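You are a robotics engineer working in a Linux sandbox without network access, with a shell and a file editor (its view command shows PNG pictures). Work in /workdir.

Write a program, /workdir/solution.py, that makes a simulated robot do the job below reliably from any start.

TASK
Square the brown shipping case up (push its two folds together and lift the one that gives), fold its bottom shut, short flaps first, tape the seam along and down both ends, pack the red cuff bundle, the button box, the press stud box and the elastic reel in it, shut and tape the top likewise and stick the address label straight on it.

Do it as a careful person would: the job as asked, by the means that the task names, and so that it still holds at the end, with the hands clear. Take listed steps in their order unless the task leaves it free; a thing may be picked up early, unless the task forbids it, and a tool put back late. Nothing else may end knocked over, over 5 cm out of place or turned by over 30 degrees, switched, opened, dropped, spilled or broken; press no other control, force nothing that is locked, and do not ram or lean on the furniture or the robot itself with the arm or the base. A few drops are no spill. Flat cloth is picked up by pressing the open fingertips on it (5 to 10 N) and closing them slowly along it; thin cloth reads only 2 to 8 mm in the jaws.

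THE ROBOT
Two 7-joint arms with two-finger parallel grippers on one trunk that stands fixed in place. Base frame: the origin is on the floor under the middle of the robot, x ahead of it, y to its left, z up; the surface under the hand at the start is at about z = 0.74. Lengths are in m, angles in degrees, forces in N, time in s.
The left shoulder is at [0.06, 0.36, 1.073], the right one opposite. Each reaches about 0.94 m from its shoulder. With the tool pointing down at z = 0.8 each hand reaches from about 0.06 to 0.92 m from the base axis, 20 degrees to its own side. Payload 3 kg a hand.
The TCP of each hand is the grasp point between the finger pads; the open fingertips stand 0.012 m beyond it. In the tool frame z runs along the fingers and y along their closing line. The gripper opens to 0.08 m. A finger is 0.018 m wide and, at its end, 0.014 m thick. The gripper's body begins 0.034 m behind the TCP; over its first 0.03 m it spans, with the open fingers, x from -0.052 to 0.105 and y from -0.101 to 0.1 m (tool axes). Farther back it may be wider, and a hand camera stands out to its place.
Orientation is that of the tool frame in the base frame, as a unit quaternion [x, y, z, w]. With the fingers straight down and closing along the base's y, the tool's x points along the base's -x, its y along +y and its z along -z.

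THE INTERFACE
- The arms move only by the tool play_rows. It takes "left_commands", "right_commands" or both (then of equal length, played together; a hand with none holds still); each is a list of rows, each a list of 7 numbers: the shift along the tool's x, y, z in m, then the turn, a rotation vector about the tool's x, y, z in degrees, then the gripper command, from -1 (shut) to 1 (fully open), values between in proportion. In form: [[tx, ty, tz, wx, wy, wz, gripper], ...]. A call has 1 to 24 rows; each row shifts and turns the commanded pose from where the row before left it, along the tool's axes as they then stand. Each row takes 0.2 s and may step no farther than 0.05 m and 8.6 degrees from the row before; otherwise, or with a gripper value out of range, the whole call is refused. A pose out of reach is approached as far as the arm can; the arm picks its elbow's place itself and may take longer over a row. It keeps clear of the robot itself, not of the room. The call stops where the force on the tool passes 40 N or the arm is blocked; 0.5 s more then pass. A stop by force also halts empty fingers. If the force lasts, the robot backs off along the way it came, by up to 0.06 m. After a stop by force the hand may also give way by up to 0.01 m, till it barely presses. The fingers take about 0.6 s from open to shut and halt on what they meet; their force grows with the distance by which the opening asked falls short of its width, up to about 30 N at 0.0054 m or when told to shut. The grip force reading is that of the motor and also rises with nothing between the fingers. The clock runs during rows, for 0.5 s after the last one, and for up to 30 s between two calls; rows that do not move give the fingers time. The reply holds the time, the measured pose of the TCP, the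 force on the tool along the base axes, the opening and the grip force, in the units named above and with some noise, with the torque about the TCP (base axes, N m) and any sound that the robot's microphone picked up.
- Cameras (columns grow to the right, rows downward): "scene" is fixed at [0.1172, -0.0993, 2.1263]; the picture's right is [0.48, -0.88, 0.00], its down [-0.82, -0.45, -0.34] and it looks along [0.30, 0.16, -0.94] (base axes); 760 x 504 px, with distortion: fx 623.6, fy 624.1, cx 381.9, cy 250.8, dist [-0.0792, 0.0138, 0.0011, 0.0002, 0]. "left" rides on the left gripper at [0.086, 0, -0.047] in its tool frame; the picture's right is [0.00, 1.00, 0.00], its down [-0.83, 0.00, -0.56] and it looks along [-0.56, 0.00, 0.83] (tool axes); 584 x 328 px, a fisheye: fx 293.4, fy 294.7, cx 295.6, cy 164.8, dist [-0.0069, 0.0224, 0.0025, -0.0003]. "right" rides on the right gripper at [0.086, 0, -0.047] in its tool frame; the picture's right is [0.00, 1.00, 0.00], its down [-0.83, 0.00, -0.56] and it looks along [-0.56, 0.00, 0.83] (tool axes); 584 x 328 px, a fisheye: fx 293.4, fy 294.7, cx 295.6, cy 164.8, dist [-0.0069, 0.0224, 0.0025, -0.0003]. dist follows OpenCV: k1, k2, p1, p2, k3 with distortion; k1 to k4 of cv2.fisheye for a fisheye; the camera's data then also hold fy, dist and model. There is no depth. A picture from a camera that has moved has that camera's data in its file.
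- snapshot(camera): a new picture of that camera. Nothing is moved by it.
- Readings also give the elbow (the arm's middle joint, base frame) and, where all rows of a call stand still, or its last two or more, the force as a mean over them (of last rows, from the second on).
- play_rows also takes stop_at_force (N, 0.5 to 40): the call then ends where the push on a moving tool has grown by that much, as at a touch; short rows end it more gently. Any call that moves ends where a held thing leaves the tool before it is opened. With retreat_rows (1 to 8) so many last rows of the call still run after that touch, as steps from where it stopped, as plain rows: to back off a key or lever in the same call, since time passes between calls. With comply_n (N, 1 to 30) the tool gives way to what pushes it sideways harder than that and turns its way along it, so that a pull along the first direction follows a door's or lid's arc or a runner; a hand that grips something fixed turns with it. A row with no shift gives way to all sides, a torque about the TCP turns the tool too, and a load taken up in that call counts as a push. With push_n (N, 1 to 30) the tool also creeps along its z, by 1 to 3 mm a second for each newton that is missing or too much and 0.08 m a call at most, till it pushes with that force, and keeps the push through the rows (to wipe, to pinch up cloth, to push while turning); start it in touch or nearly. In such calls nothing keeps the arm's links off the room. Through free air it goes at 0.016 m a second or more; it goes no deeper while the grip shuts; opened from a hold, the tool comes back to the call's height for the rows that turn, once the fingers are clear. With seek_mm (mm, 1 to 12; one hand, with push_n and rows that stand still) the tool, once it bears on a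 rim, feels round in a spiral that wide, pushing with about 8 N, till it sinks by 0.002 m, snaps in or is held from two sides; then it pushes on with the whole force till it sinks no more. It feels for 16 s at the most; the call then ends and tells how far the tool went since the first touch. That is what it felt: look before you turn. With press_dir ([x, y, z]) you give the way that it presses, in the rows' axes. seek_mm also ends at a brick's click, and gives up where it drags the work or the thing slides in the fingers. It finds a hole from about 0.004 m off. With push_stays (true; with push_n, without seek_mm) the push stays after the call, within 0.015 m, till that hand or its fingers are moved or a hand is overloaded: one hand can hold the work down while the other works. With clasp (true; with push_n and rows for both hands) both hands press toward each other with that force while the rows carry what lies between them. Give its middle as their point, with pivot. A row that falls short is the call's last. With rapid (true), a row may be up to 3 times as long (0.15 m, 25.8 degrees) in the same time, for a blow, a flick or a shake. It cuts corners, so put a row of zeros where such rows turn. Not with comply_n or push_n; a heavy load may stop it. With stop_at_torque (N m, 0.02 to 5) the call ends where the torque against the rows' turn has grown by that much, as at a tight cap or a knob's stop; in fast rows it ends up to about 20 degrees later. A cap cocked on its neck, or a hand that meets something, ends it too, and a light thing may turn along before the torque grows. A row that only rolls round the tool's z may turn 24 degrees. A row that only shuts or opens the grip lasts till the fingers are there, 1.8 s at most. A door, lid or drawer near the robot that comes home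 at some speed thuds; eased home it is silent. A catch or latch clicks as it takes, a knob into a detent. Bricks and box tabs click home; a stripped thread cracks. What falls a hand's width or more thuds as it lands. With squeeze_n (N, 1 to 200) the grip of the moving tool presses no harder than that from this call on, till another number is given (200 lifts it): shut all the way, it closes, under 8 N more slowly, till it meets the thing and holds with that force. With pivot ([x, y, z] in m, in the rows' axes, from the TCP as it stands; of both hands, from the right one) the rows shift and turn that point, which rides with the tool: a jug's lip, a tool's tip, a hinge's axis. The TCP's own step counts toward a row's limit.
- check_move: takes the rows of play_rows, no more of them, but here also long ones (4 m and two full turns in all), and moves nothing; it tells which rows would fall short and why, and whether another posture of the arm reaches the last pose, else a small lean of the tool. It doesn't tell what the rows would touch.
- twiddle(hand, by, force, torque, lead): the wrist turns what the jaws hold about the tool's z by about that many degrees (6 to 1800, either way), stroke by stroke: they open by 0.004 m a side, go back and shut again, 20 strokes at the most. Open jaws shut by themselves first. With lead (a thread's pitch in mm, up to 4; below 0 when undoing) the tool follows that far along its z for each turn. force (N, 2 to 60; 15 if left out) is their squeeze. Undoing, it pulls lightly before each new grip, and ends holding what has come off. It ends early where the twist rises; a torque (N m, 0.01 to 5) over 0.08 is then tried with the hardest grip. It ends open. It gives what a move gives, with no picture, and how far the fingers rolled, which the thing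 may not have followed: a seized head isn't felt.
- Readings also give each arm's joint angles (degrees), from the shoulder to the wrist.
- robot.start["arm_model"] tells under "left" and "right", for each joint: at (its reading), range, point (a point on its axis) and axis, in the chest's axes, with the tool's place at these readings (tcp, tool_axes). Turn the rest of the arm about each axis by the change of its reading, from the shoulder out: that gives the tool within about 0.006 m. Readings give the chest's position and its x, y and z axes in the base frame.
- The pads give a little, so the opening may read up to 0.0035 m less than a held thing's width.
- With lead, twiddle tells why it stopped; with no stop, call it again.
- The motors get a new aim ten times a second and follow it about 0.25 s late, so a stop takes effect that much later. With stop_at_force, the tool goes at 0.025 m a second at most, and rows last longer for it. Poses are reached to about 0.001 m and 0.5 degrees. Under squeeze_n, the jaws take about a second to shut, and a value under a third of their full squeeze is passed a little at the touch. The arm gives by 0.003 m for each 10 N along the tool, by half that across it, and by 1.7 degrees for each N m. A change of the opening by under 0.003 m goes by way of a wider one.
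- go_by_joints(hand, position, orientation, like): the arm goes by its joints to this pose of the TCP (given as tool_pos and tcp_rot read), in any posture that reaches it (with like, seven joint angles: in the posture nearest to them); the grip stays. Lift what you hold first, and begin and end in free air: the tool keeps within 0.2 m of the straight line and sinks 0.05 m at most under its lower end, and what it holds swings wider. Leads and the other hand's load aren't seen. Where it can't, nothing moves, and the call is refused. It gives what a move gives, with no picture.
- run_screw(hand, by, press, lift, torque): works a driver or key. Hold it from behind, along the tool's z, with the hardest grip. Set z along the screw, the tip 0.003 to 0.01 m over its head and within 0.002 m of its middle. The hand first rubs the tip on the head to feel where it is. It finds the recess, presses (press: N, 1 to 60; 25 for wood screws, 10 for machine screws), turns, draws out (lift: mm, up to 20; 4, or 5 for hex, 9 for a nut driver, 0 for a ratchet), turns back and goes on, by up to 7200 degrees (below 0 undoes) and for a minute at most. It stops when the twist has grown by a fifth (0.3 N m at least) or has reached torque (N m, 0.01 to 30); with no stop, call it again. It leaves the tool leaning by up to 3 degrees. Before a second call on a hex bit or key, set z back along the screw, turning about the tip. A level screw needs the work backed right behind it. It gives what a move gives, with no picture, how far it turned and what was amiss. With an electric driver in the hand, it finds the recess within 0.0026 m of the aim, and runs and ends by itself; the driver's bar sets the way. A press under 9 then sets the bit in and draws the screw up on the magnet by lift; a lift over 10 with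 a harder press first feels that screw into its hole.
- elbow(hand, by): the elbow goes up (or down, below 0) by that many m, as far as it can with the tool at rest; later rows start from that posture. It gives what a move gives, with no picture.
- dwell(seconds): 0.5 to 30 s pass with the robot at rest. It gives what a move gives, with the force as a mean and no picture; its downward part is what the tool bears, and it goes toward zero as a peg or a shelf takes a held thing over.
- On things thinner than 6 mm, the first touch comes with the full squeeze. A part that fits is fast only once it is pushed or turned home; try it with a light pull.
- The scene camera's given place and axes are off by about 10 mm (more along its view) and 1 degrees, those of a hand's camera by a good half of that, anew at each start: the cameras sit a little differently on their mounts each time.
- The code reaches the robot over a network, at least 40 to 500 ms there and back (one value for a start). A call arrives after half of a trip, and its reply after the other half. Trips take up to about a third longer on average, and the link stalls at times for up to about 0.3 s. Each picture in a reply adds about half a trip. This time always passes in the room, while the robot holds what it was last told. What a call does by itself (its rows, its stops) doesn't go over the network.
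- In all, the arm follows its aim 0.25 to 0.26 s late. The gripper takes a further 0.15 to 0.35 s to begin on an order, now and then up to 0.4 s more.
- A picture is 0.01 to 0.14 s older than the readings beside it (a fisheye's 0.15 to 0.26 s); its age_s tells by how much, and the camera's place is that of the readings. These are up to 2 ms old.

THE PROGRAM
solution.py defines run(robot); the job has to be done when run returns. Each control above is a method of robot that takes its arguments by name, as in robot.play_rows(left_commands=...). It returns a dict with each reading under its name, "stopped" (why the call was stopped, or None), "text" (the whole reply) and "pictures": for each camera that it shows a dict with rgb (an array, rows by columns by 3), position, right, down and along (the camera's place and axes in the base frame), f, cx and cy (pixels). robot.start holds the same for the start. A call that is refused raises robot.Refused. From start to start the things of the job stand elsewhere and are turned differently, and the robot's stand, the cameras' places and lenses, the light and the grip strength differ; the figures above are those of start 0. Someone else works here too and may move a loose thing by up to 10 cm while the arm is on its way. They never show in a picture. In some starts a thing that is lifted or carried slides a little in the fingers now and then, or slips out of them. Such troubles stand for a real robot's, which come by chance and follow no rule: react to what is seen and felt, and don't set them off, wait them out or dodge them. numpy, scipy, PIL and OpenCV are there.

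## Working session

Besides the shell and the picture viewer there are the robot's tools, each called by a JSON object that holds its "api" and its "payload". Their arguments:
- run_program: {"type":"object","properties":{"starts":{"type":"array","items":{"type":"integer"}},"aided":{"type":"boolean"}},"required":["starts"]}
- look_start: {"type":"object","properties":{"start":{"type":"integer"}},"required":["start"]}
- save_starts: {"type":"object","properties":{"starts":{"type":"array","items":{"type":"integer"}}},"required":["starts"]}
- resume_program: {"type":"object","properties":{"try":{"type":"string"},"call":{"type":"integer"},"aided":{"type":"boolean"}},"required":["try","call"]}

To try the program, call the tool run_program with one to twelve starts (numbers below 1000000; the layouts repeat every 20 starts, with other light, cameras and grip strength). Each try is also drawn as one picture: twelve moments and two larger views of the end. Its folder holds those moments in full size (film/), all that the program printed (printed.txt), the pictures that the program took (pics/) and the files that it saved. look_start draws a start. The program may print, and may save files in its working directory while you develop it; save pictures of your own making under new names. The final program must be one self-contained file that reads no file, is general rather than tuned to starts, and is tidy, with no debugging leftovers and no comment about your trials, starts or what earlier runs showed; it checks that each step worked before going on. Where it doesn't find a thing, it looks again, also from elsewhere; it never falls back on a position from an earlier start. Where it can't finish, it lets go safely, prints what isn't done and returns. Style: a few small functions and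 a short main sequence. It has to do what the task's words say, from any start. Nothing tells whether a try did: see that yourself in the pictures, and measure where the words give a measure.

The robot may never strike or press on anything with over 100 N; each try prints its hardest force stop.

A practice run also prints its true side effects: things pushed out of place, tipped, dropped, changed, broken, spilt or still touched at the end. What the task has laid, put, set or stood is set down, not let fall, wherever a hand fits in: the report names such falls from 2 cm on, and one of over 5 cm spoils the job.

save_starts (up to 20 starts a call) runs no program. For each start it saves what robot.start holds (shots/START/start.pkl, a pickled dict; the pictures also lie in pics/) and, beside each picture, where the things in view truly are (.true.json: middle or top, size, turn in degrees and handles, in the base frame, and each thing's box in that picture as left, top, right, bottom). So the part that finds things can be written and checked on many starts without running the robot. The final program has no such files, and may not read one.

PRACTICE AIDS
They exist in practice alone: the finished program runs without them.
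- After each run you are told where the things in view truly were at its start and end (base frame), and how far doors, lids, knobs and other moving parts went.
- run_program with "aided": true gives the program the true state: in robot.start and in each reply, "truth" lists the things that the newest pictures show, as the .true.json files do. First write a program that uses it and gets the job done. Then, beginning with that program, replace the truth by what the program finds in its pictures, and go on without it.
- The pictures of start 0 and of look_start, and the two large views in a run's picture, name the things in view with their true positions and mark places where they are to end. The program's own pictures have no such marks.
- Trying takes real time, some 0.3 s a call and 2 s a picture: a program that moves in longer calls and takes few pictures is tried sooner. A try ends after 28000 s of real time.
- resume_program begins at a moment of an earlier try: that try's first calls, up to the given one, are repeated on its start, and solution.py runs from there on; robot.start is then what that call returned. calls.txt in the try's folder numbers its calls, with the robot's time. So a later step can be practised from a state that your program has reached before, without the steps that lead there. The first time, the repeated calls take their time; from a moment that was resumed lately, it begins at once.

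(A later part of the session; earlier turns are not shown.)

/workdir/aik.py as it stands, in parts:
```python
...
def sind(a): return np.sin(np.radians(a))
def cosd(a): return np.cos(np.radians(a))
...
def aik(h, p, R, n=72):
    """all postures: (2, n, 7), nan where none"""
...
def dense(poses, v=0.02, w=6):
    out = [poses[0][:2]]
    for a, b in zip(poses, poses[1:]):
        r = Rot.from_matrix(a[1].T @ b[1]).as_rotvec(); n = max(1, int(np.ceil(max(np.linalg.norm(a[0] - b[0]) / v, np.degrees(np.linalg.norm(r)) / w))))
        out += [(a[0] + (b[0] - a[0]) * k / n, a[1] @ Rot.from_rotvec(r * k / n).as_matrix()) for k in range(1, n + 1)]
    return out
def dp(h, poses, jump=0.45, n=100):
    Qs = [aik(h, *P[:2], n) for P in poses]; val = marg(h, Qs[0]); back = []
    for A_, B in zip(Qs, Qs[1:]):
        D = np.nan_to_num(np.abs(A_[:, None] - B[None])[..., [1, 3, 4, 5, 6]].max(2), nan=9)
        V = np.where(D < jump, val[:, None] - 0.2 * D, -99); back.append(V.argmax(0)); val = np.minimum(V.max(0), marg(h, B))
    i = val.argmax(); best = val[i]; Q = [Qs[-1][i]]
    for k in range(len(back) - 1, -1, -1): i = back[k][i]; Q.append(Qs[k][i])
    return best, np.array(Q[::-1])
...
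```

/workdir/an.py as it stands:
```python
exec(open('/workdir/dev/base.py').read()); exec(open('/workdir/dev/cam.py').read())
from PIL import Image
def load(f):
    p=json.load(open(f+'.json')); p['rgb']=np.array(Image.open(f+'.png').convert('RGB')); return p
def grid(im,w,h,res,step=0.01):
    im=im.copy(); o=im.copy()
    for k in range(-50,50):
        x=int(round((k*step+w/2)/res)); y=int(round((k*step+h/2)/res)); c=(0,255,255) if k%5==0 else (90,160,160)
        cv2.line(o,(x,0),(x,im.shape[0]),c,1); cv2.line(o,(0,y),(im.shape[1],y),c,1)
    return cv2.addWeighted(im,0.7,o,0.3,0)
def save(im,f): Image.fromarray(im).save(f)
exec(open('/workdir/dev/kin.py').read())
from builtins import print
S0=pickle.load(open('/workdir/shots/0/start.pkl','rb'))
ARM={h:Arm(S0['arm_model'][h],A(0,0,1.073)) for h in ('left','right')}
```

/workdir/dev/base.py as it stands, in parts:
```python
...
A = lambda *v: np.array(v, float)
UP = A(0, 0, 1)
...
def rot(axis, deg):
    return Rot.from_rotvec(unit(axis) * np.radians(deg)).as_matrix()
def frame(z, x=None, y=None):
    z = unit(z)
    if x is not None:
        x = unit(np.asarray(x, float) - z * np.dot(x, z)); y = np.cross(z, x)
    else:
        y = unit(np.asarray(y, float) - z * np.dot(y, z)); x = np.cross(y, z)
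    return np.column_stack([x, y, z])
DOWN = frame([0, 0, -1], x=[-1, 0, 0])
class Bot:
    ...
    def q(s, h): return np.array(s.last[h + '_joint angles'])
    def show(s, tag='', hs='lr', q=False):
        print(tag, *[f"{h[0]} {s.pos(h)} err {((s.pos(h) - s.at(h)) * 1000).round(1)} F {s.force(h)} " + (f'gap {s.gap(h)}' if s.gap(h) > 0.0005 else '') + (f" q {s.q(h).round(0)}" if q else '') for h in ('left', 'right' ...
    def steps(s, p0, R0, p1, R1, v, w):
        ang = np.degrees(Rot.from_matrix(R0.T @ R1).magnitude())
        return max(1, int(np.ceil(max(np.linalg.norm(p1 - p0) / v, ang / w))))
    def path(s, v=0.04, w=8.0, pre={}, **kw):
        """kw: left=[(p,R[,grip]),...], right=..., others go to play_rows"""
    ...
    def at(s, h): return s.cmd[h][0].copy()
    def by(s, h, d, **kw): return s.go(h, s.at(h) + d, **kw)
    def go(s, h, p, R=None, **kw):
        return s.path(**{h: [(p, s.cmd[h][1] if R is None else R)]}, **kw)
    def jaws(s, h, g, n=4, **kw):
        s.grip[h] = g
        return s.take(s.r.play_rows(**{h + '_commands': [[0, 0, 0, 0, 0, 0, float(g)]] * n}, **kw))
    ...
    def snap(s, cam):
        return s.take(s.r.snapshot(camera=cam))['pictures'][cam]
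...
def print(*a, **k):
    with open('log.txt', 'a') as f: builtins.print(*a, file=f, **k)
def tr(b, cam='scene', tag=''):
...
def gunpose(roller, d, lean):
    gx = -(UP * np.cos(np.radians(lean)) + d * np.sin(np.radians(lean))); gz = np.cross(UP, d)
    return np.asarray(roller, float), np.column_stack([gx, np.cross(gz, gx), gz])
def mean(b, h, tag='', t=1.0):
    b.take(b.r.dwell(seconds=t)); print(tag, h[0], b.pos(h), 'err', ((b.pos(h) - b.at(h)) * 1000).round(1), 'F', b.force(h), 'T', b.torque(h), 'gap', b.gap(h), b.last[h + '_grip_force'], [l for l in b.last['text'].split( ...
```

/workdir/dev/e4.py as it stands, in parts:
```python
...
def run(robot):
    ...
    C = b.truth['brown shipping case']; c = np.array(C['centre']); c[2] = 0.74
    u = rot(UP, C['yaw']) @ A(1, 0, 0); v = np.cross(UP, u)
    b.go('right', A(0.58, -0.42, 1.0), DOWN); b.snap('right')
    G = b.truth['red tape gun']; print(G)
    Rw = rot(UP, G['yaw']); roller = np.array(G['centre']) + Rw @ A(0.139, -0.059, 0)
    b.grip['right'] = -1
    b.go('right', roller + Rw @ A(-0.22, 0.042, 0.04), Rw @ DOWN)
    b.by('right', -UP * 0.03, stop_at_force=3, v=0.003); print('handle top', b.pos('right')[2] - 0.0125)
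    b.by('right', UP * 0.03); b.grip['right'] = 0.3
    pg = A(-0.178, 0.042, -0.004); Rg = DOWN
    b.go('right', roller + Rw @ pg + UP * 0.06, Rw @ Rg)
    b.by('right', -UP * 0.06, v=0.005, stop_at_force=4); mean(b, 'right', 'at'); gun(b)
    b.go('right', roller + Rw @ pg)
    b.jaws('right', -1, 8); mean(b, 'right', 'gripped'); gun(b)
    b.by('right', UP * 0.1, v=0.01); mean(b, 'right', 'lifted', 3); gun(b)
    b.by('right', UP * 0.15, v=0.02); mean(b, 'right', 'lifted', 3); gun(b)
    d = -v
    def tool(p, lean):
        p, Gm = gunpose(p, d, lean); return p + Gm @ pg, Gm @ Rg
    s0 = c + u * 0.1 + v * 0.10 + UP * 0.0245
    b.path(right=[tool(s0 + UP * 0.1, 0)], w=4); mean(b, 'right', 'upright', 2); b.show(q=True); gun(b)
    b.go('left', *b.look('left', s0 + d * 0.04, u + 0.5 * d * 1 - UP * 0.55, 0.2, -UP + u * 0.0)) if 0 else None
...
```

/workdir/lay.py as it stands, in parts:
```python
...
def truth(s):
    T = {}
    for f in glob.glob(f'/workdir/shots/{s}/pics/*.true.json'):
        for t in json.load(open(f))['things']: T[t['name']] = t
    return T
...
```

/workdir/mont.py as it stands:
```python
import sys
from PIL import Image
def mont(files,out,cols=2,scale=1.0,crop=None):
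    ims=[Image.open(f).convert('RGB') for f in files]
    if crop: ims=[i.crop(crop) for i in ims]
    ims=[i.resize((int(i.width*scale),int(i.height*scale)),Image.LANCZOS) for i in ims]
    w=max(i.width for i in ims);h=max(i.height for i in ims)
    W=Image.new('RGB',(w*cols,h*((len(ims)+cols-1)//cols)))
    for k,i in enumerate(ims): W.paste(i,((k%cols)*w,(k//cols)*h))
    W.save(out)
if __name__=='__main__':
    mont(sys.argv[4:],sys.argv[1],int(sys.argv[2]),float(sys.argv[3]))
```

```bash
cd /workdir; cat > k3.py <<'E'
src = open('/workdir/aik.py').read().split("if __name__")[0]; exec(src)
pg = A(-0.18, 0.036, -0.004)
def tapepath(c, d, top, Rg=DOWN, a0=-5, a1=52):
    W = [(-.125, top - .055, a0), (-.125, top, a0), (-.113, top + .012, a0), (-.05, top + .012, 5), (0.04, top + .012, 10), (.113, top + .012, 25), (.125, top, a1 - 5), (.125, top - .05, a1), (.125, top - .05, 30)]
    out = []
    for s, z, lean in W:
        p, G = gunpose(c + d * s + UP * z, d, lean); out.append((p + G @ pg, G @ Rg))
    return out
GR = {'tail 0': DOWN, 'tail 12': rot(A(0, 1, 0), -12) @ DOWN, 'nose 22': rot(A(0, 1, 0), -22) @ rot(UP, 180) @ DOWN}
if __name__ == '__main__':
 for name, Rg in GR.items():
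  print(name, Rg[:, 2])
  for th in (-30, -15, 0, 15, 30, 45, 60, 75, 90, 110):
    d = A(-cosd(th), sind(th), 0); s = f'{th:4d}'
    for c in ((.44, 0), (.52, -.18), (.52, .1), (.6, 0), (.68, -.08)):
        for top in (.105, .178):
            m, Q = dp('right', dense(tapepath(A(*c, .74), d, top, Rg), 0.03, 8), n=150); s += f' {m:4.0f}'
            if c == (.6, 0) and top == .105: q = Q
    print(s, np.degrees(q[0]).round(), np.degrees(q[-4]).round())
E
time python3 k3.py
```

```text
tail 0 [ 0.  0. -1.]
 -30    9    7   32   31  -99   16  -99  -99  -99  -99 [nan nan nan nan nan nan nan] [ -32.   66.   44.  114. -141.  -67. -198.]
 -15   -2   -5   17   11   21   19   22   21  -99  -99 [ 27.  76. -31.  41. 119.  99.  73.] [-60.  47.  73. 151.  68.  50. -28.]
   0   12    9   -3   -7   29   27   23   22  -99   24 [ 8. 56.  9. 71. 92. 75. 57.] [-56.  74.  80. 150.  97.  19. -59.]
  15    5   -6    4    2    5   -0   25   22   31   31 [  5.  46.  10.  89. 105.  66.  46.] [-31.  38.  69. 148. 138.  55. -68.]
  30   -8   -9    7    1  -10  -12   -0   -7   15   12 [-20.  44.  39. 102. 111.  47.  29.] [ -29.   68.   72.  139.  157.   52. -106.]
  45  -10   -9   -4  -52  -11  -10  -10  -11   -5  -14 [-46.  62.  69. 109. 128.  28.  -9.] [ -22.   86.   73.  130.  165.   65. -125.]
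  60   -9   -9   -9  -12  -10  -15  -11  -10  -11  -10 [-54.  57.  70. 123. 154.  41. -31.] [ -11.   91.   75.  119.  169.   79. -130.]
  75    3   -0   -9   -8   10    9   -7  -11  -11  -18 [ -76.  -83.  103.  133. -163.   46.   75.] [ -83.  -55.  133.   96. -108.   40.  -70.]
  90   16   15   -7  -15   34   34   17   16    2   -0 [ -75.  -51.  105.  139. -143.   43.   31.] [  51.   53.   11.   80. -119.   72.  -97.]
 110    7    6   11   10  -99  -99   18   29   26   35 [-60. -60.  99. 143. -98.  29.   0.] [  49.   81.   18.   34. -113.   81. -119.]
tail 12 [ 0.2079  0.     -0.9781]
 -30    1   -2   27   26  -99  -99  -99  -99  -99  -99 [nan nan nan nan nan nan nan] [ -40.   62.   47.  122. -138.  -55. -200.]
 -15    1   -3    7    5   24   23   17   15  -99  -99 [11. 70. 12. 42. 68. 82. 75.] [-66.  46.  83. 156.  82.  37. -35.]
   0    5    2  -11  -15   13   11   26   25  -99   18 [ 7. 54. 13. 71. 78. 67. 64.] [-55.  71.  81. 148. 133.  17. -90.]
  15  -15  -11    3    1  -15  -13    6    3   26   25 [ 15.  42.  -1.  88. 100.  62.  55.] [-27.  26.  71. 150. 158.  54. -68.]
  30   -3    5   -9  -15   -3    2  -14   -9   -4   -6 [ -29.   83.   68.   66. -158.  -27.  -99.] [ -38.  -70.  105.  137. -167.   44.    9.]
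  45   -1    9   -7   -2   -1    8   -2    7  -13   -4 [ -50.   92.   79.   98. -156.    2. -112.] [   3.   40.   58.  130. -159.   69.  -92.]
  60   -4    3   -5   10  -11   -1   -4   11   -0   11 [-89. -65. 103. 128. 167.  60.  73.] [-60. -98. 105.  89. 143. -11.  84.]
  75   -2    4   -2   13    7   11  -11   -1   -7    2 [ -60.   50.   75.  134. -175.   47.  -46.] [  31.   50.   38.   96. -130.   78. -101.]
  90   15   15  -15   -2   25   34   13   17   -2    5 [  75.   12.  -51.  140. -150.   45.   -2.] [  42.   59.   27.   73. -116.   81. -108.]
 110    6    5   10   10  -99  -99  -99  -99  -99  -99 [ -60.  -80.  108.  152.   33.  -15. -110.] [nan nan nan nan nan nan nan]
nose 22 [ 0.3746  0.     -0.9272]
 -30   -6   -9   10   11  -99  -99  -99  -99  -99  -99 [nan nan nan nan nan nan nan] [ -86.  -46.   95.  152.  103.  120. -209.]
 -15    6    3   -4   -3   11   10   15   13  -99  -99 [  14.   68.    9.   41.   61.   80. -101.] [-65.  78.  58. 159. -76. -12. -92.]
   0  -16   -7  -16  -22   -6    0   11   12  -99  -99 [  12.   51.    6.   70.   73.   65. -110.] [ -41.  -31.   90.  162.  153.   74. -198.]
  15   -6    8  -12   -4   -5    4  -13   -4    5   12 [  13.   41.    3.   87.   87.   53. -117.] [ -44.  -24.  103.  151.  177.   54. -209.]
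  30   12   21  -14   -1   11   20   -2    8  -13   -4 [ -34.   57.   67.  103.   60.    8. -117.] [  19.   16.   40.  139. -159.   53.  106.]
  45   15   25    4   11   15   26   15   24    4   14 [ -46.   73.   68.   97. -139.   -2.   68.] [  21.   29.   42.  127. -140.   62.   90.]
  60    6   18    9   20    5   17   12   23   18   29 [ -61.   86.   81.  118. -151.   26.   73.] [  10.   56.   62.  113. -141.   84.   71.]
  75    3   16   13   20    9   20    5   16    9   20 [ -66.   75.   82.  133. -159.   45.   97.] [  32.   52.   41.   91. -120.   82.   73.]
  90   13   18    0   14  -99  -99   10   22    7   18 [-68. -87. 100. 135. 153.  27. -59.] [-83. -87. 106.  68.  -3.  46.  42.]
 110    4    4   11   13  -99  -99  -99  -99  -99  -99 [ -64.  -60.   89.  138. -111.   -1. -176.] [nan nan nan nan nan nan nan]
real	0m41.129s
user	0m33.772s
sys	0m7.504s
```

```bash
cd /workdir
cat > dev/steps.py <<'E'
def sind(a): return np.sin(np.radians(a))
def cosd(a): return np.cos(np.radians(a))
def open_case(b, c, u, top=52):
    v = np.cross(UP, u)
    L = c - 0.11 * u; F = c + 0.26 * u
    RL = frame(-UP, x=-u); RR = frame(-UP, x=u)
    b.grip = {'left': -1, 'right': -1}
    pl = L - 0.02 * u + UP * 0.1; pr = F + 0.025 * u + UP * 0.1
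    b.path(left=[(pl, RL)], right=[(pr, RR)])
    b.path(left=[(pl - UP * 0.0855, RL)], right=[(pr - UP * 0.083, RR)], v=0.02)
    b.go('left', L - u * 0.0115 + UP * 0.0145)
    b.by('right', - u * 0.04, stop_at_force=4, v=0.003)
    l0, r0 = b.at('left'), b.at('right')
    def way(a, sq):
        return dict(left=(l0 + u * sq, RL), right=(r0 + 0.15 * (u * (cosd(a) - 1) + UP * (sind(a) - sind(2))) - u * sq, RR))
    def run(P, **kw):
        W = [way(*p) for p in P]; b.path(left=[w['left'] for w in W], right=[w['right'] for w in W], **kw)
    run([(2, 0.01)], v=0.003); b.show('pushed')
    run([(7, .010), (12, .008), (22, .004), (32, .002), (42, .001), (top, .0005)], v=0.006); b.show('top'); tr(b)
    b.r.dwell(seconds=10)
    run([(42, 0), (32, 0), (22, -0.001)], v=0.006); tr(b)
    b.path(left=[(l0 - u * 0.01, RL)], right=[(b.at('right') + u * 0.025 - UP * 0.012, RR)], v=0.003); tr(b)
    b.path(left=[(l0 - u * 0.02 + UP * 0.2, RL)], right=[(b.at('right') + UP * 0.15, RR)])
    return l0 + u * 0.1215 - UP * (l0[2] - 0.74)
def stand_up(b, c, u, a, side=1):
    v = np.cross(UP, u); pitch = 38; r = 0.058; du = -0.04
    def hand(hinge, p):
        z = v * cosd(p) - UP * sind(p)
        return hinge - z * r, frame(z, x=u * side)
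    hinge = c + u * (0.15 * cosd(a) + du) + UP * (0.0053 + 0.15 * sind(a)) - v * 0.0505
    p, R = hand(hinge, pitch)
    b.grip['right'] = 1
    b.path(right=[(p - v * 0.05 + UP * 0.1, R), (p - v * 0.045 - UP * 0.01, R)]); b.show('pre', 'r', q=True); b.snap('right')
    b.path(right=[(p - UP * 0.01, R), (p, R)], v=0.01); b.show('in', 'r'); tr(b)
    b.jaws('right', -1, 6); mean(b, 'right', 'pinched'); tr(b)
    edge = c + v * 0.126; arm = hinge - edge
    W = [hand(edge + rot(u, -t) @ arm + UP * 0.006, pitch + (90 - pitch) * t / 90) for t in range(10, 91, 10)]
    b.path(right=W[:4], v=0.015, w=4); b.show('half', 'r', q=True); tr(b)
    b.path(right=W[4:], v=0.015, w=4); mean(b, 'right', 'up'); tr(b)
E
cat > dev/e6.py <<'E'
def run(robot):
    b = Bot(robot)
    C = b.truth['brown shipping case']; c = np.array(C['centre']); c[2] = 0.74
    u = rot(UP, C['yaw']) @ A(1, 0, 0); v = np.cross(UP, u)
    c2 = open_case(b, c, u); tr(b); print(c, c2)
    a = b.truth['brown shipping case left wall']['now']
    stand_up(b, c2, u, a)
E
cat dev/base.py dev/steps.py dev/e6.py > solution.py
cat > k4.py <<'E'
src = open('/workdir/aik.py').read().split("if __name__")[0]; exec(src)
for side in (1, -1):
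  for c, yaw in (((.522, .045), -101), ((.414, .015), -87), ((.454, .087), -54), ((.504, -.179), -78), ((.586, .205), -87), ((.697, -.041), -88), ((.459, -.061), -95)):
    c = A(*c, .74); u = rot(UP, yaw) @ A(1, 0, 0); v = np.cross(UP, u); a = 20; pitch = 38; r = .058; du = -.04
    def hand(hinge, p):
        z = v * cosd(p) - UP * sind(p)
        return hinge - z * r, frame(z, x=u * side)
    hinge = c + u * (0.15 * cosd(a) + du) + UP * (0.0053 + 0.15 * sind(a)) - v * 0.0505
    edge = c + v * 0.126; arm = hinge - edge
    W = [hand(hinge - v * .045, pitch)] + [hand(edge + rot(u, -t) @ arm + UP * 0.006, pitch + (90 - pitch) * t / 90) for t in range(0, 91, 10)]
    m, Q = dp('right', dense(W), n=300); print(side, c, yaw, round(m), np.degrees(Q[0]).round(), np.degrees(Q[-1]).round())
E
python3 k4.py
```

```text
1 [0.522 0.045 0.74 ] -101 28 [ 27.  18.  33. 146. -97.  57.  64.] [-23.  45.  61.  91. -42.  69. -32.]
1 [0.414 0.015 0.74 ] -87 16 [ -25.  -61.  128.  150.  140.   -6. -119.] [-90. -43. 106. 108.  46.  66. -94.]
1 [0.454 0.087 0.74 ] -54 1 [ -56.   62.   70.  156. -162.   49.   15.] [   8.   97.  122.   58. -114.  112.  -66.]
1 [ 0.504 -0.179  0.74 ] -78 -11 [  43.  -96. -144.  173. -174.   45.  -51.] [ 11.  23.  -1. 100.   0.  57. -92.]
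1 [0.586 0.205 0.74 ] -87 -99 [  88.   51.  -20.  107.  100.  -34. -122.] [nan nan nan nan nan nan nan]
1 [ 0.697 -0.041  0.74 ] -88 -99 [ 85.  55. -54. 146.   0. -40. -32.] [nan nan nan nan nan nan nan]
1 [ 0.459 -0.061  0.74 ] -95 14 [ -30.  -62.  128.  154.  143.   -3. -120.] [ 19.  14.  -1. 113.   0.  52. -67.]
-1 [0.522 0.045 0.74 ] -101 9 [  29.   17.   30.  146.  -97.   56. -116.] [ -30.   81.   97.   88.  -81.   97. -200.]
-1 [0.414 0.015 0.74 ] -87 16 [-25. -61. 128. 150. 140.  -6.  61.] [-90. -43. 106. 108.  46.  66.  86.]
-1 [0.454 0.087 0.74 ] -54 -35 [ 68.  39. -24. 161.   0. -67. 109.] [37. 47.  2. 62. -1. 72. 93.]
-1 [ 0.504 -0.179  0.74 ] -78 -11 [-65. -33.  99. 173. 174.  45. -47.] [ 11.  23.  -1. 100.   0.  57.  88.]
-1 [0.586 0.205 0.74 ] -87 -99 [  74.   30.  -20.  122.  -96.   31. -126.] [nan nan nan nan nan nan nan]
-1 [ 0.697 -0.041  0.74 ] -88 -99 [ -20.   28.   43.  137. -140.   41. -127.] [nan nan nan nan nan nan nan]
-1 [ 0.459 -0.061  0.74 ] -95 12 [-30. -62. 128. 154. 144.  -3.  60.] [ 42.  16. -25. 113.   9.  53. 107.]
```

```bash
cd /workdir; cat > k4.py <<'E'
src = open('/workdir/aik.py').read().split("if __name__")[0]; exec(src)
import sys
def test(h, c, yaw, pitch, side, skew=0):
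    c = A(*c, .74); u = rot(UP, yaw) @ A(1, 0, 0); v = np.cross(UP, u); a = 20; r = .058; du = -.04
    def hand(hinge, p):
        z = v * cosd(p) - UP * sind(p); y = np.cross(z, u)
        return hinge - z * r, rot(y, skew) @ frame(z, x=u * side)
    hinge = c + u * (0.15 * cosd(a) + du) + UP * (0.0053 + 0.15 * sind(a)) - v * 0.0505
    W = [hand(hinge - v * .04, pitch), hand(hinge, pitch), hand(hinge + UP * .06 + v * .02, (pitch + 90) / 2), hand(hinge + UP * .12 + v * .07, 90)]
    return dp(h, dense(W, .03, 9), n=200)
for pitch, skew in ((38, 0), (50, 0), (60, 0)):
  print('pitch', pitch, skew)
  for c in ((.414, .015), (.43, -.06), (.504, -.179), (.52, .05), (.586, .15), (.697, -.041)):
    print(c, *[f"{yaw}:{max(test('right', c, yaw, pitch, s, skew)[0] for s in (1, -1)):4.0f}" for yaw in (-135, -120, -105, -90, -75, -55, -35)])
E
time python3 k4.py
```

```text
pitch 38 0
(0.414, 0.015) -135:  29 -120:  26 -105:  18 -90:  15 -75:  14 -55:  -7 -35:  15
(0.43, -0.06) -135:  22 -120:  15 -105:   9 -90:   9 -75:   4 -55:   2 -35:  22
(0.504, -0.179) -135:  15 -120:   8 -105:  10 -90:   3 -75:  -4 -55:   7 -35:  27
(0.52, 0.05) -135:  46 -120:  40 -105:  31 -90:  30 -75:  21 -55:   4 -35:  30
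(0.586, 0.15) -135:  50 -120:  62 -105:  53 -90:  46 -75:  32 -55:  11 -35:  31
(0.697, -0.041) -135:  58 -120:  47 -105:  43 -90:  27 -75:  10 -55:  26 -35:  46
pitch 50 0
(0.414, 0.015) -135:  29 -120:  25 -105:  18 -90:  16 -75:  16 -55:  13 -35:  24
(0.43, -0.06) -135:  22 -120:  15 -105:   8 -90:   9 -75:   8 -55:  11 -35:  25
(0.504, -0.179) -135:  15 -120:   7 -105:  10 -90:   8 -75:   9 -55:  14 -35:  27
(0.52, 0.05) -135:  46 -120:  40 -105:  31 -90:  32 -75:  29 -55:  27 -35:  42
(0.586, 0.15) -135:  57 -120:  63 -105:  53 -90:  46 -75:  48 -55:  36 -35:  48
(0.697, -0.041) -135:  58 -120:  48 -105:  43 -90:  43 -75:  34 -55:  47 -35:  46
pitch 60 0
(0.414, 0.015) -135:  29 -120:  25 -105:  18 -90:  16 -75:  19 -55:  21 -35:  29
(0.43, -0.06) -135:  21 -120:  15 -105:   8 -90:  11 -75:  13 -55:  18 -35:  25
(0.504, -0.179) -135:  15 -120:   8 -105:  12 -90:  14 -75:  17 -55:  25 -35:  28
(0.52, 0.05) -135:  46 -120:  40 -105:  32 -90:  28 -75:  35 -55:  38 -35:  41
(0.586, 0.15) -135:  61 -120:  63 -105:  54 -90:  48 -75:  47 -55:  45 -35:  48
(0.697, -0.041) -135:  58 -120:  49 -105:  44 -90:  44 -75:  48 -55:  50 -35:  46
real	0m24.050s
user	0m19.384s
sys	0m4.821s
```

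```bash
cd /workdir; sed -i 's/pitch = 38; r = 0.058/pitch = 45; r = 0.058/' dev/steps.py; cat dev/base.py dev/steps.py dev/e6.py > solution.py
```

```text
(no output)
```

{"api": "run_program", "payload": {"starts": [15], "aided": true}}

```text
start 15: the program ran to its end; ended at 55 s after 27 calls; force stops 0; side effects: none; picture: runs/012_start15/film.png
truly, at the start (base frame, m): brown shipping case middle [0.522, 0.045, 0.742], turned -101.0 degrees; red cuff bundle middle [0.52, 0.424, 0.762], turned 75.0 degrees; brown shipping case inside top [0.478, 0.053, 0.818], turned -101.0 degrees; button box middle [0.642, 0.388, 0.762], turned 159.0 degrees; press stud box middle [0.666, 0.469, 0.764], turned 167.0 degrees; elastic reel middle [0.537, 0.509, 0.766], turned 73.0 degrees; address label middle [0.853, -0.194, 0.815], turned -78.0 degrees; brown shipping case back bottom flap middle [0.407, -0.086, 0.751], turned to 0.0 degrees (shut 90.0, open 0.0); brown shipping case right bottom flap middle [0.404, -0.121, 0.744], turned to -0.0 degrees (shut 90.0, open 0.0); brown shipping case back wall middle [0.494, -0.102, 0.751], turned to 178.0 degrees (shut 90.0, open 0.0); brown shipping case right wall middle [0.487, -0.137, 0.744], turned to 2.0 degrees (shut 90.0, open 0.0); brown shipping case front bottom flap middle [0.435, 0.062, 0.742], turned to 0.0 degrees (shut 90.0, open 0.0); brown shipping case left bottom flap middle [0.445, 0.095, 0.748], turned to 0.0 degrees (shut 90.0, open 0.0); brown shipping case left wall middle [0.529, 0.08, 0.748], turned to 2.0 degrees (shut 90.0, open 0.0); brown shipping case back top flap middle [0.581, -0.119, 0.751], turned to 0.0 degrees (shut 90.0, open 0.0); grey trims tray middle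 [0.587, 0.448, 0.748], turned 73.0 degrees
truly, at the end (base frame, m): brown shipping case middle [0.536, 0.045, 0.742], turned -99.0 degrees; red cuff bundle middle [0.52, 0.424, 0.762], turned 75.0 degrees; brown shipping case inside top [0.492, 0.053, 0.818], turned -99.0 degrees; button box middle [0.642, 0.388, 0.762], turned 159.0 degrees; press stud box middle [0.666, 0.469, 0.764], turned 167.0 degrees; elastic reel middle [0.537, 0.509, 0.766], turned 73.0 degrees; address label middle [0.853, -0.194, 0.815], turned -78.0 degrees; brown shipping case back top flap middle [0.601, -0.107, 0.8], turned to 0.0 degrees (shut 90.0, open 0.0); brown shipping case left wall middle [0.542, 0.086, 0.773], turned to 21.4 degrees (shut 90.0, open 0.0); brown shipping case left bottom flap middle [0.459, 0.099, 0.773], turned to 0.0 degrees (shut 90.0, open 0.0); brown shipping case left top flap middle [0.626, 0.072, 0.773], turned to 0.0 degrees (shut 90.0, open 0.0); brown shipping case right top flap middle [0.591, -0.146, 0.769], turned to -0.0 degrees (shut 90.0, open 0.0); brown shipping case back wall middle [0.513, -0.092, 0.8], turned to 158.6 degrees (shut 90.0, open 0.0); brown shipping case front bottom flap middle [0.448, 0.06, 0.742], turned to 0.0 degrees (shut 90.0, open 0.0); brown shipping case front top flap middle [0.624, 0.031, 0.742], turned to 0.4 degrees (shut 90.0, open 0.0); brown shipping case right wall middle [0.507, -0.133, 0.769], turned to 21.4 degrees (shut 90.0, open 0.0)
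truly, parts that move: brown shipping case back bottom flap turns from 90 (shut) to 0 (open) degrees: 0 at the start, -0.4 to 0 on the way, -0.4 at the end; brown shipping case right bottom flap turns from 90 (shut) to 0 (open) degrees: -0 at the start, -0 to -0 on the way, -0 at the end; brown shipping case back wall turns from 90 (shut) to 0 (open) degrees: 178 at the start, 127.6 to 178 on the way, 158.6 at the end; brown shipping case right wall turns from 90 (shut) to 0 (open) degrees: 2 at the start, 2 to 52.4 on the way, 21.4 at the end; brown shipping case front bottom flap turns from 90 (shut) to 0 (open) degrees: 0 at the start, 0 to 0 on the way, 0 at the end; brown shipping case left bottom flap turns from 90 (shut) to 0 (open) degrees: 0 at the start, 0 to 0 on the way, 0 at the end; brown shipping case left wall turns from 90 (shut) to 0 (open) degrees: 2 at the start, 2 to 52.4 on the way, 21.4 at the end; brown shipping case back top flap turns from 90 (shut) to 0 (open) degrees: 0 at the start, 0 to 0 on the way, 0 at the end
```

```bash
cd /workdir; ./lg 1 260; ls $(ls -d runs/* | tail -1)/pics/*.png
```

```text
pushed l [0.5463 0.1648 0.7549] err [ 3.  10.3  0.4] F [ 4.5 21.2  4. ]  r [ 0.4715 -0.2148  0.7561] err [-1.6 -8.9  0.5] F [ -5.  -24.3   4.3]  
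top l [0.5474 0.1672 0.7547] err [2.3 3.4 0.2] F [1.2 6.2 0.3]  r [ 0.4827 -0.1612  0.8703] err [ 0.4 -2.5  1.7] F [-1.1 -5.2  0.3]  
  case [0.523, 0.048, 0.742] yaw -101.0 tilt 0; lw=52.3
  case [0.523, 0.047, 0.742] yaw -101.0 tilt 0; lw=23.1
  case [0.523, 0.047, 0.742] yaw -101.0 tilt 0; lw=21.4
  case [0.523, 0.047, 0.742] yaw -101.0 tilt 0; rw=21.4
[0.522 0.045 0.74 ] [0.522 0.045 0.74 ]
pre r [ 0.368  -0.0264  0.8345] err [-1.   0.4  3.5] F [-0.6  0.4  0.3] gap 0.0798 q [ 25.  16.  31. 145. -94.  47.  59.] 
in r [ 0.414  -0.0359  0.8422] err [ 0.8 -0.5  1.2] F [-0.5  0.1 -0.6] gap 0.0799 
  case [0.536, 0.045, 0.742] yaw -99.0 tilt 0; baw=157.7
pinched r [ 0.4141 -0.0359  0.8424] err [ 0.9 -0.5  1.4] F [ 0.2 -0.1 -0.1] T [-0.02 -0.02 -0.02] gap 0.0 17.9 []
  case [0.536, 0.045, 0.742] yaw -99.0 tilt 0; baw=158.6
half r [ 0.5096 -0.054   0.9593] err [ 1.8 -0.2  1.3] F [0.2 0.3 0.3]  q [  9.   4.  26. 136. -43.  29.  -8.] 
  case [0.536, 0.045, 0.742] yaw -99.0 tilt 0; baw=158.6
up r [ 0.6871 -0.0899  0.9808] err [ 1.5 -1.6  0.3] F [-0.7  0.   0.3] T [-0.01 -0.01  0.  ] gap 0.0 18.3 []
  case [0.536, 0.045, 0.742] yaw -99.0 tilt 0; lw=21.4
runs/012_start15/pics/000_left.png
runs/012_start15/pics/000_right.png
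runs/012_start15/pics/000_scene.png
runs/012_start15/pics/010_scene.png
runs/012_start15/pics/014_scene.png
runs/012_start15/pics/016_scene.png
runs/012_start15/pics/018_scene.png
runs/012_start15/pics/020_right.png
runs/012_start15/pics/022_scene.png
runs/012_start15/pics/025_scene.png
runs/012_start15/pics/027_scene.png
runs/012_start15/pics/031_scene.png
```

```bash
cd /workdir; python3 - <<'E'
s = open('dev/steps.py').read()
a = s.index("    b.grip['right'] = 1\n    b.path(right=[(p - v * 0.05"); e = s.index("    b.jaws('right', -1, 6)")
s = s[:a] + """    b.grip['right'] = 0
    z = R[:, 2]; n = np.cross(u, z)
    p0 = hinge - v * 0.0755 + z * 0.015 + n * 0.023
    b.path(right=[(p0 - z * 0.06 + UP * 0.08, R), (p0 - z * 0.05, R)]); b.show('pre', 'r', q=True); b.snap('right')
    b.path(right=[(p0, R), (p, R)], v=0.01); b.show('in', 'r'); tr(b)
""" + s[e:]
open('dev/steps.py', 'w').write(s)
E
cat > dev/e6.py <<'E'
def run(robot):
    b = Bot(robot)
    u = rot(UP, -101) @ A(1, 0, 0); v = np.cross(UP, u)
    stand_up(b, A(0.522, 0.045, 0.74), u, 21.4)
E
cat dev/base.py dev/steps.py dev/e6.py > solution.py; cat runs/012_start15/calls.txt | sed -n 10,20p
```

```text
10 31.1 s play_rows
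11 31.3 s snapshot
12 34.1 s play_rows
13 34.3 s snapshot
14 36.2 s play_rows
15 36.4 s snapshot
16 39.0 s play_rows
17 39.1 s snapshot
18 41.3 s play_rows
19 41.4 s snapshot
20 44.2 s play_rows
```

{"api": "resume_program", "payload": {"try": "runs/012_start15", "call": 17, "aided": true}}

```text
start 15: the program ran to its end; ended at 58 s after 12 calls; force stops 0; side effects: none; picture: runs/013_start15/film.png
truly, at the start (base frame, m): brown shipping case middle [0.522, 0.045, 0.742], turned -101.0 degrees; red cuff bundle middle [0.52, 0.424, 0.762], turned 75.0 degrees; brown shipping case inside top [0.478, 0.053, 0.818], turned -101.0 degrees; button box middle [0.642, 0.388, 0.762], turned 159.0 degrees; press stud box middle [0.666, 0.469, 0.764], turned 167.0 degrees; elastic reel middle [0.537, 0.509, 0.766], turned 73.0 degrees; address label middle [0.853, -0.194, 0.815], turned -78.0 degrees; brown shipping case back bottom flap middle [0.407, -0.086, 0.751], turned to 0.0 degrees (shut 90.0, open 0.0); brown shipping case right bottom flap middle [0.404, -0.121, 0.744], turned to -0.0 degrees (shut 90.0, open 0.0); brown shipping case back wall middle [0.494, -0.102, 0.751], turned to 178.0 degrees (shut 90.0, open 0.0); brown shipping case right wall middle [0.487, -0.137, 0.744], turned to 2.0 degrees (shut 90.0, open 0.0); brown shipping case front bottom flap middle [0.435, 0.062, 0.742], turned to 0.0 degrees (shut 90.0, open 0.0); brown shipping case left bottom flap middle [0.445, 0.095, 0.748], turned to 0.0 degrees (shut 90.0, open 0.0); brown shipping case left wall middle [0.529, 0.08, 0.748], turned to 2.0 degrees (shut 90.0, open 0.0); brown shipping case back top flap middle [0.581, -0.119, 0.751], turned to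 0.0 degrees (shut 90.0, open 0.0); grey trims tray middle [0.587, 0.448, 0.748], turned 73.0 degrees
truly, at the end (base frame, m): brown shipping case middle [0.544, 0.049, 0.742], turned -101.0 degrees; red cuff bundle middle [0.52, 0.424, 0.762], turned 75.0 degrees; brown shipping case inside top [0.5, 0.058, 0.818], turned -101.0 degrees; button box middle [0.642, 0.388, 0.762], turned 159.0 degrees; press stud box middle [0.666, 0.469, 0.764], turned 167.0 degrees; elastic reel middle [0.537, 0.509, 0.766], turned 73.0 degrees; address label middle [0.853, -0.194, 0.815], turned -78.0 degrees; brown shipping case left wall middle [0.551, 0.086, 0.762], turned to 12.5 degrees (shut 90.0, open 0.0); brown shipping case back top flap middle [0.603, -0.111, 0.778], turned to 0.0 degrees (shut 90.0, open 0.0); brown shipping case left bottom flap middle [0.467, 0.102, 0.762], turned to 0.0 degrees (shut 90.0, open 0.0); brown shipping case left top flap middle [0.634, 0.07, 0.762], turned to 0.0 degrees (shut 90.0, open 0.0); brown shipping case right top flap middle [0.592, -0.147, 0.758], turned to -0.0 degrees (shut 90.0, open 0.0); brown shipping case front bottom flap middle [0.457, 0.066, 0.742], turned to 0.0 degrees (shut 90.0, open 0.0); brown shipping case back wall middle [0.516, -0.095, 0.778], turned to 167.5 degrees (shut 90.0, open 0.0); brown shipping case front top flap middle [0.631, 0.032, 0.742], turned to 0.0 degrees (shut 90.0, open 0.0); brown shipping case right wall middle [0.509, -0.131, 0.758], turned to 12.5 degrees (shut 90.0, open 0.0)
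truly, parts that move: brown shipping case back bottom flap turns from 90 (shut) to 0 (open) degrees: 0 at the start, 0 to 0.1 on the way, 0.1 at the end; brown shipping case right bottom flap turns from 90 (shut) to 0 (open) degrees: -0 at the start, -0 to -0 on the way, -0 at the end; brown shipping case back wall turns from 90 (shut) to 0 (open) degrees: 178 at the start, 127.6 to 178 on the way, 167.5 at the end; brown shipping case right wall turns from 90 (shut) to 0 (open) degrees: 2 at the start, 2 to 52.4 on the way, 12.5 at the end; brown shipping case front bottom flap turns from 90 (shut) to 0 (open) degrees: 0 at the start, 0 to 0 on the way, 0 at the end; brown shipping case left bottom flap turns from 90 (shut) to 0 (open) degrees: 0 at the start, 0 to 0 on the way, 0 at the end; brown shipping case left wall turns from 90 (shut) to 0 (open) degrees: 2 at the start, 2 to 52.4 on the way, 12.5 at the end; brown shipping case back top flap turns from 90 (shut) to 0 (open) degrees: 0 at the start, 0 to 0 on the way, 0 at the end
```

```bash
cd /workdir; ./lg 1 260; P=$(ls -d runs/* | tail -1)/pics; ls $P/*.png; python3 mont.py v/a.png 2 1 $(ls $P/*scene.png | tail -4)
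```

```text
pre r [ 0.373  -0.0276  0.8388] err [ 2.  -0.4 -2.2] F [-0.9 -0.3 -0.3] gap 0.04 q [ 24.  15.  31. 145. -94.  47.  57.] 
in r [ 0.4132 -0.0357  0.8388] err [ 0.  -0.3 -2.2] F [ 0.3  0.1 -0.1] gap 0.04 
  case [0.544, 0.049, 0.742] yaw -101.0 tilt 0; baw=167.5
pinched r [ 0.4132 -0.0356  0.8387] err [ 0.  -0.2 -2.3] F [ 0.4  0.2 -0.4] T [-0.02 -0.01  0.02] gap 0.0001 18.4 []
  case [0.544, 0.049, 0.742] yaw -101.0 tilt 0; baw=167.5
half r [ 0.5093 -0.0545  0.9551] err [ 1.5 -0.7 -2.9] F [1.2 0.4 0. ]  q [  9.   5.  27. 136. -44.  29.  -7.] 
  case [0.544, 0.049, 0.742] yaw -101.0 tilt 0; baw=167.5
up r [ 0.687  -0.0889  0.9787] err [ 1.4 -0.6 -1.8] F [-0.1  1.  -0.3] T [ 0.01  0.   -0.01] gap 0.0001 18.0 []
  case [0.544, 0.049, 0.742] yaw -101.0 tilt 0; lw=12.5
runs/013_start15/pics/022_right.png
runs/013_start15/pics/025_right.png
runs/013_start15/pics/027_scene.png
runs/013_start15/pics/030_scene.png
runs/013_start15/pics/032_scene.png
runs/013_start15/pics/036_scene.png
```

View /workdir/v/a.png

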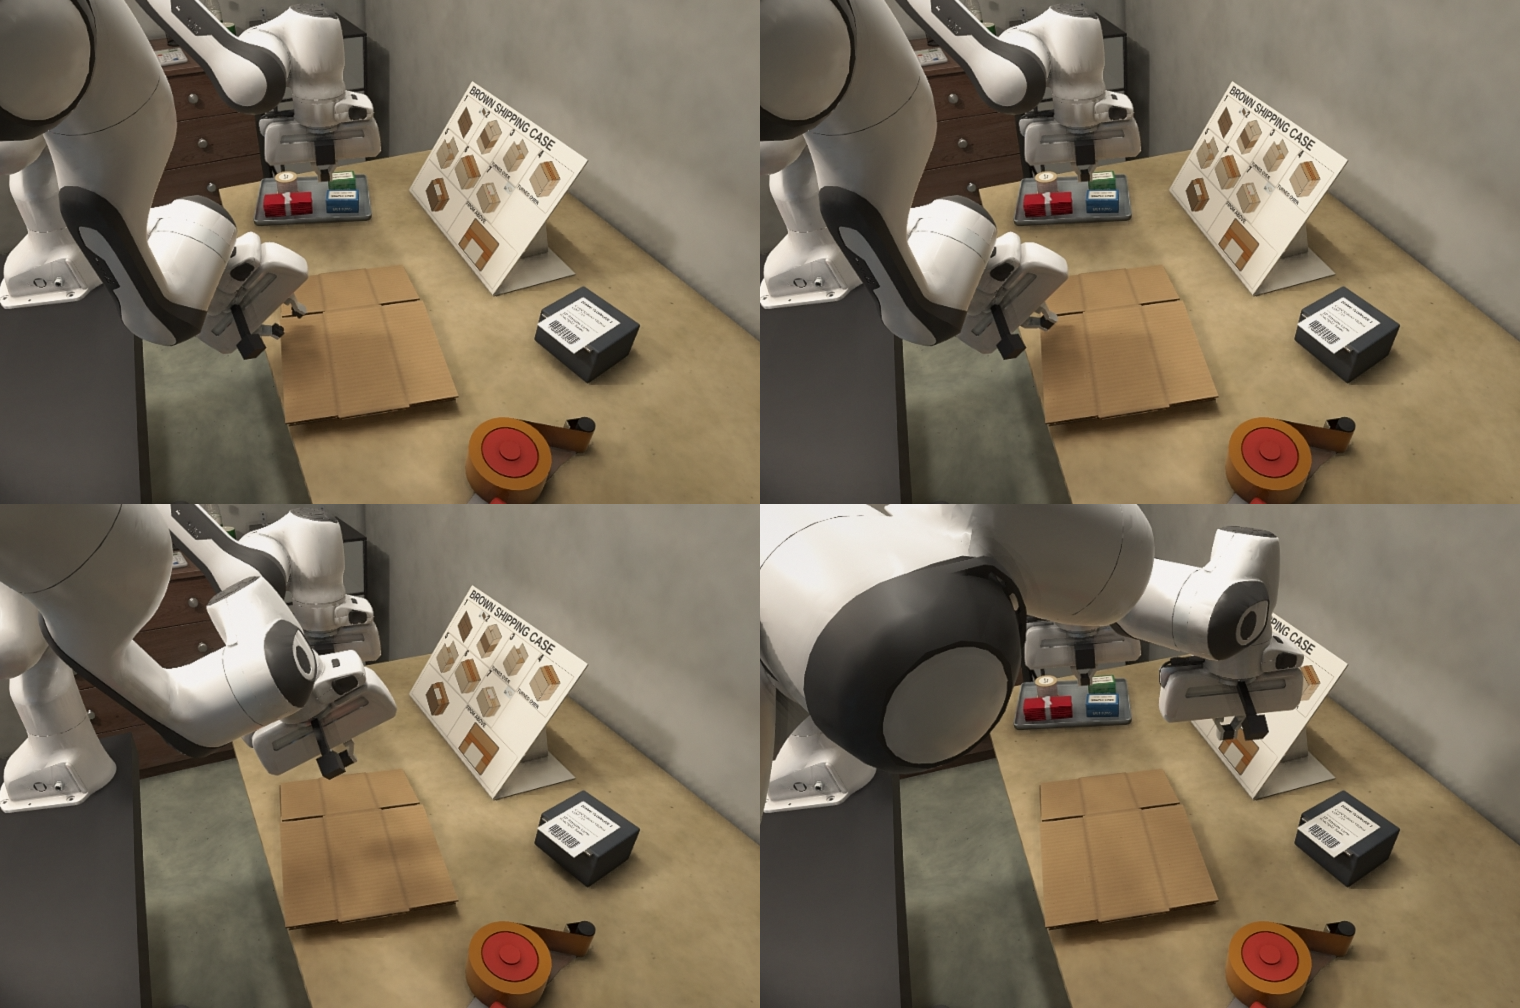

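```bash
cd /workdir; sed -i "s/b.grip\['right'\] = 0$/b.grip['right'] = 0.25/; s/z \* 0.015 + n \* 0.023/z * 0.012 + n * 0.020/" dev/steps.py; cat dev/base.py dev/steps.py dev/e6.py > solution.py
```

```text
(no output)
```

{"api": "resume_program", "payload": {"try": "runs/012_start15", "call": 17, "aided": true}}

```text
start 15: the program ran to its end; ended at 58 s after 12 calls; force stops 0; side effects: parcel back bottom is still touched; picture: runs/014_start15/film.png
truly, at the start (base frame, m): brown shipping case middle [0.522, 0.045, 0.742], turned -101.0 degrees; red cuff bundle middle [0.52, 0.424, 0.762], turned 75.0 degrees; brown shipping case inside top [0.478, 0.053, 0.818], turned -101.0 degrees; button box middle [0.642, 0.388, 0.762], turned 159.0 degrees; press stud box middle [0.666, 0.469, 0.764], turned 167.0 degrees; elastic reel middle [0.537, 0.509, 0.766], turned 73.0 degrees; address label middle [0.853, -0.194, 0.815], turned -78.0 degrees; brown shipping case back bottom flap middle [0.407, -0.086, 0.751], turned to 0.0 degrees (shut 90.0, open 0.0); brown shipping case right bottom flap middle [0.404, -0.121, 0.744], turned to -0.0 degrees (shut 90.0, open 0.0); brown shipping case back wall middle [0.494, -0.102, 0.751], turned to 178.0 degrees (shut 90.0, open 0.0); brown shipping case right wall middle [0.487, -0.137, 0.744], turned to 2.0 degrees (shut 90.0, open 0.0); brown shipping case front bottom flap middle [0.435, 0.062, 0.742], turned to 0.0 degrees (shut 90.0, open 0.0); brown shipping case left bottom flap middle [0.445, 0.095, 0.748], turned to 0.0 degrees (shut 90.0, open 0.0); brown shipping case left wall middle [0.529, 0.08, 0.748], turned to 2.0 degrees (shut 90.0, open 0.0); brown shipping case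 back top flap middle [0.581, -0.119, 0.751], turned to 0.0 degrees (shut 90.0, open 0.0); grey trims tray middle [0.587, 0.448, 0.748], turned 73.0 degrees
truly, at the end (base frame, m): brown shipping case middle [0.662, 0.025, 0.867], turned -101.0 degrees; red cuff bundle middle [0.52, 0.424, 0.762], turned 75.0 degrees; brown shipping case inside top [0.737, 0.01, 0.911], turned -101.0 degrees; button box middle [0.642, 0.388, 0.762], turned 159.0 degrees; press stud box middle [0.666, 0.469, 0.764], turned 167.0 degrees; elastic reel middle [0.537, 0.509, 0.766], turned 73.0 degrees; address label middle [0.853, -0.194, 0.815], turned -78.0 degrees; brown shipping case back bottom flap middle [0.68, -0.125, 0.955], turned to -0.0 degrees (shut 90.0, open 0.0); brown shipping case right bottom flap middle [0.648, -0.158, 0.951], turned to -0.3 degrees (shut 90.0, open 0.0); brown shipping case back wall middle [0.68, -0.125, 0.867], turned to 163.5 degrees (shut 90.0, open 0.0); brown shipping case front bottom flap middle [0.661, 0.025, 0.955], turned to -0.0 degrees (shut 90.0, open 0.0); brown shipping case right wall middle [0.648, -0.159, 0.866], turned to 16.5 degrees (shut 90.0, open 0.0); brown shipping case left bottom flap middle [0.693, 0.058, 0.952], turned to 0.0 degrees (shut 90.0, open 0.0); brown shipping case left wall middle [0.693, 0.058, 0.867], turned to 16.5 degrees (shut 90.0, open 0.0); brown shipping case back top flap middle [0.681, -0.125, 0.778], turned to -0.4 degrees (shut 90.0, open 0.0); brown shipping case right top flap middle [0.649, -0.158, 0.782], turned to 0.8 degrees (shut 90.0, open 0.0)
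truly, parts that move: brown shipping case back bottom flap turns from 90 (shut) to 0 (open) degrees: 0 at the start, -12.5 to 0 on the way, -0 at the end; brown shipping case right bottom flap turns from 90 (shut) to 0 (open) degrees: -0 at the start, -0.3 to -0 on the way, -0.3 at the end; brown shipping case back wall turns from 90 (shut) to 0 (open) degrees: 178 at the start, 156.5 to 178 on the way, 163.5 at the end; brown shipping case right wall turns from 90 (shut) to 0 (open) degrees: 2 at the start, 2 to 23.5 on the way, 16.5 at the end; brown shipping case front bottom flap turns from 90 (shut) to 0 (open) degrees: 0 at the start, 0 to 0 on the way, -0 at the end; brown shipping case left bottom flap turns from 90 (shut) to 0 (open) degrees: 0 at the start, 0 to 0 on the way, 0 at the end; brown shipping case left wall turns from 90 (shut) to 0 (open) degrees: 2 at the start, 2 to 23.5 on the way, 16.5 at the end; brown shipping case back top flap turns from 90 (shut) to 0 (open) degrees: 0 at the start, -0.4 to 0 on the way, -0.4 at the end
```

```bash
cd /workdir; ./lg 1 260; P=$(ls -d runs/* | tail -1)/pics; python3 mont.py v/a.png 2 0.8 $(ls $P/*scene.png | tail -4)
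```

```text
pre r [ 0.3687 -0.0273  0.8391] err [ 1.9 -0.9 -1.9] F [0.4 0.7 0.5] gap 0.0498 q [ 24.  15.  32. 146. -93.  48.  58.] 
in r [ 0.4137 -0.0361  0.8392] err [ 0.5 -0.7 -1.8] F [-1.1  0.4 -0.8] gap 0.0501 
  case [0.524, 0.047, 0.753] yaw -101.0 tilt 5; baw=156.5
pinched r [ 0.4139 -0.0361  0.8394] err [ 0.7 -0.7 -1.6] F [ 0.8 -0.6  0.5] T [-0.06 -0.39 -0.05] gap 0.0068 23.4 []
  case [0.531, 0.057, 0.781] yaw -101.0 tilt 19; babof=-12.5 baw=178
half r [ 0.5087 -0.0543  0.9561] err [ 0.9 -0.5 -1.9] F [-0.4 -0.7  1.1] gap 0.0032 q [  9.   4.  27. 136. -45.  29.  -6.] 
  case [0.567, 0.05, 0.848] yaw -101.0 tilt 59; babof=-4.8 baw=174.9
up r [ 0.6865 -0.0895  0.979 ] err [ 0.9 -1.2 -1.5] F [0.7 0.3 0.8] T [0.   0.   0.01] gap 0.0031 22.9 []
  case [0.662, 0.025, 0.867] yaw -101.0 tilt 90; baw=163.5
```

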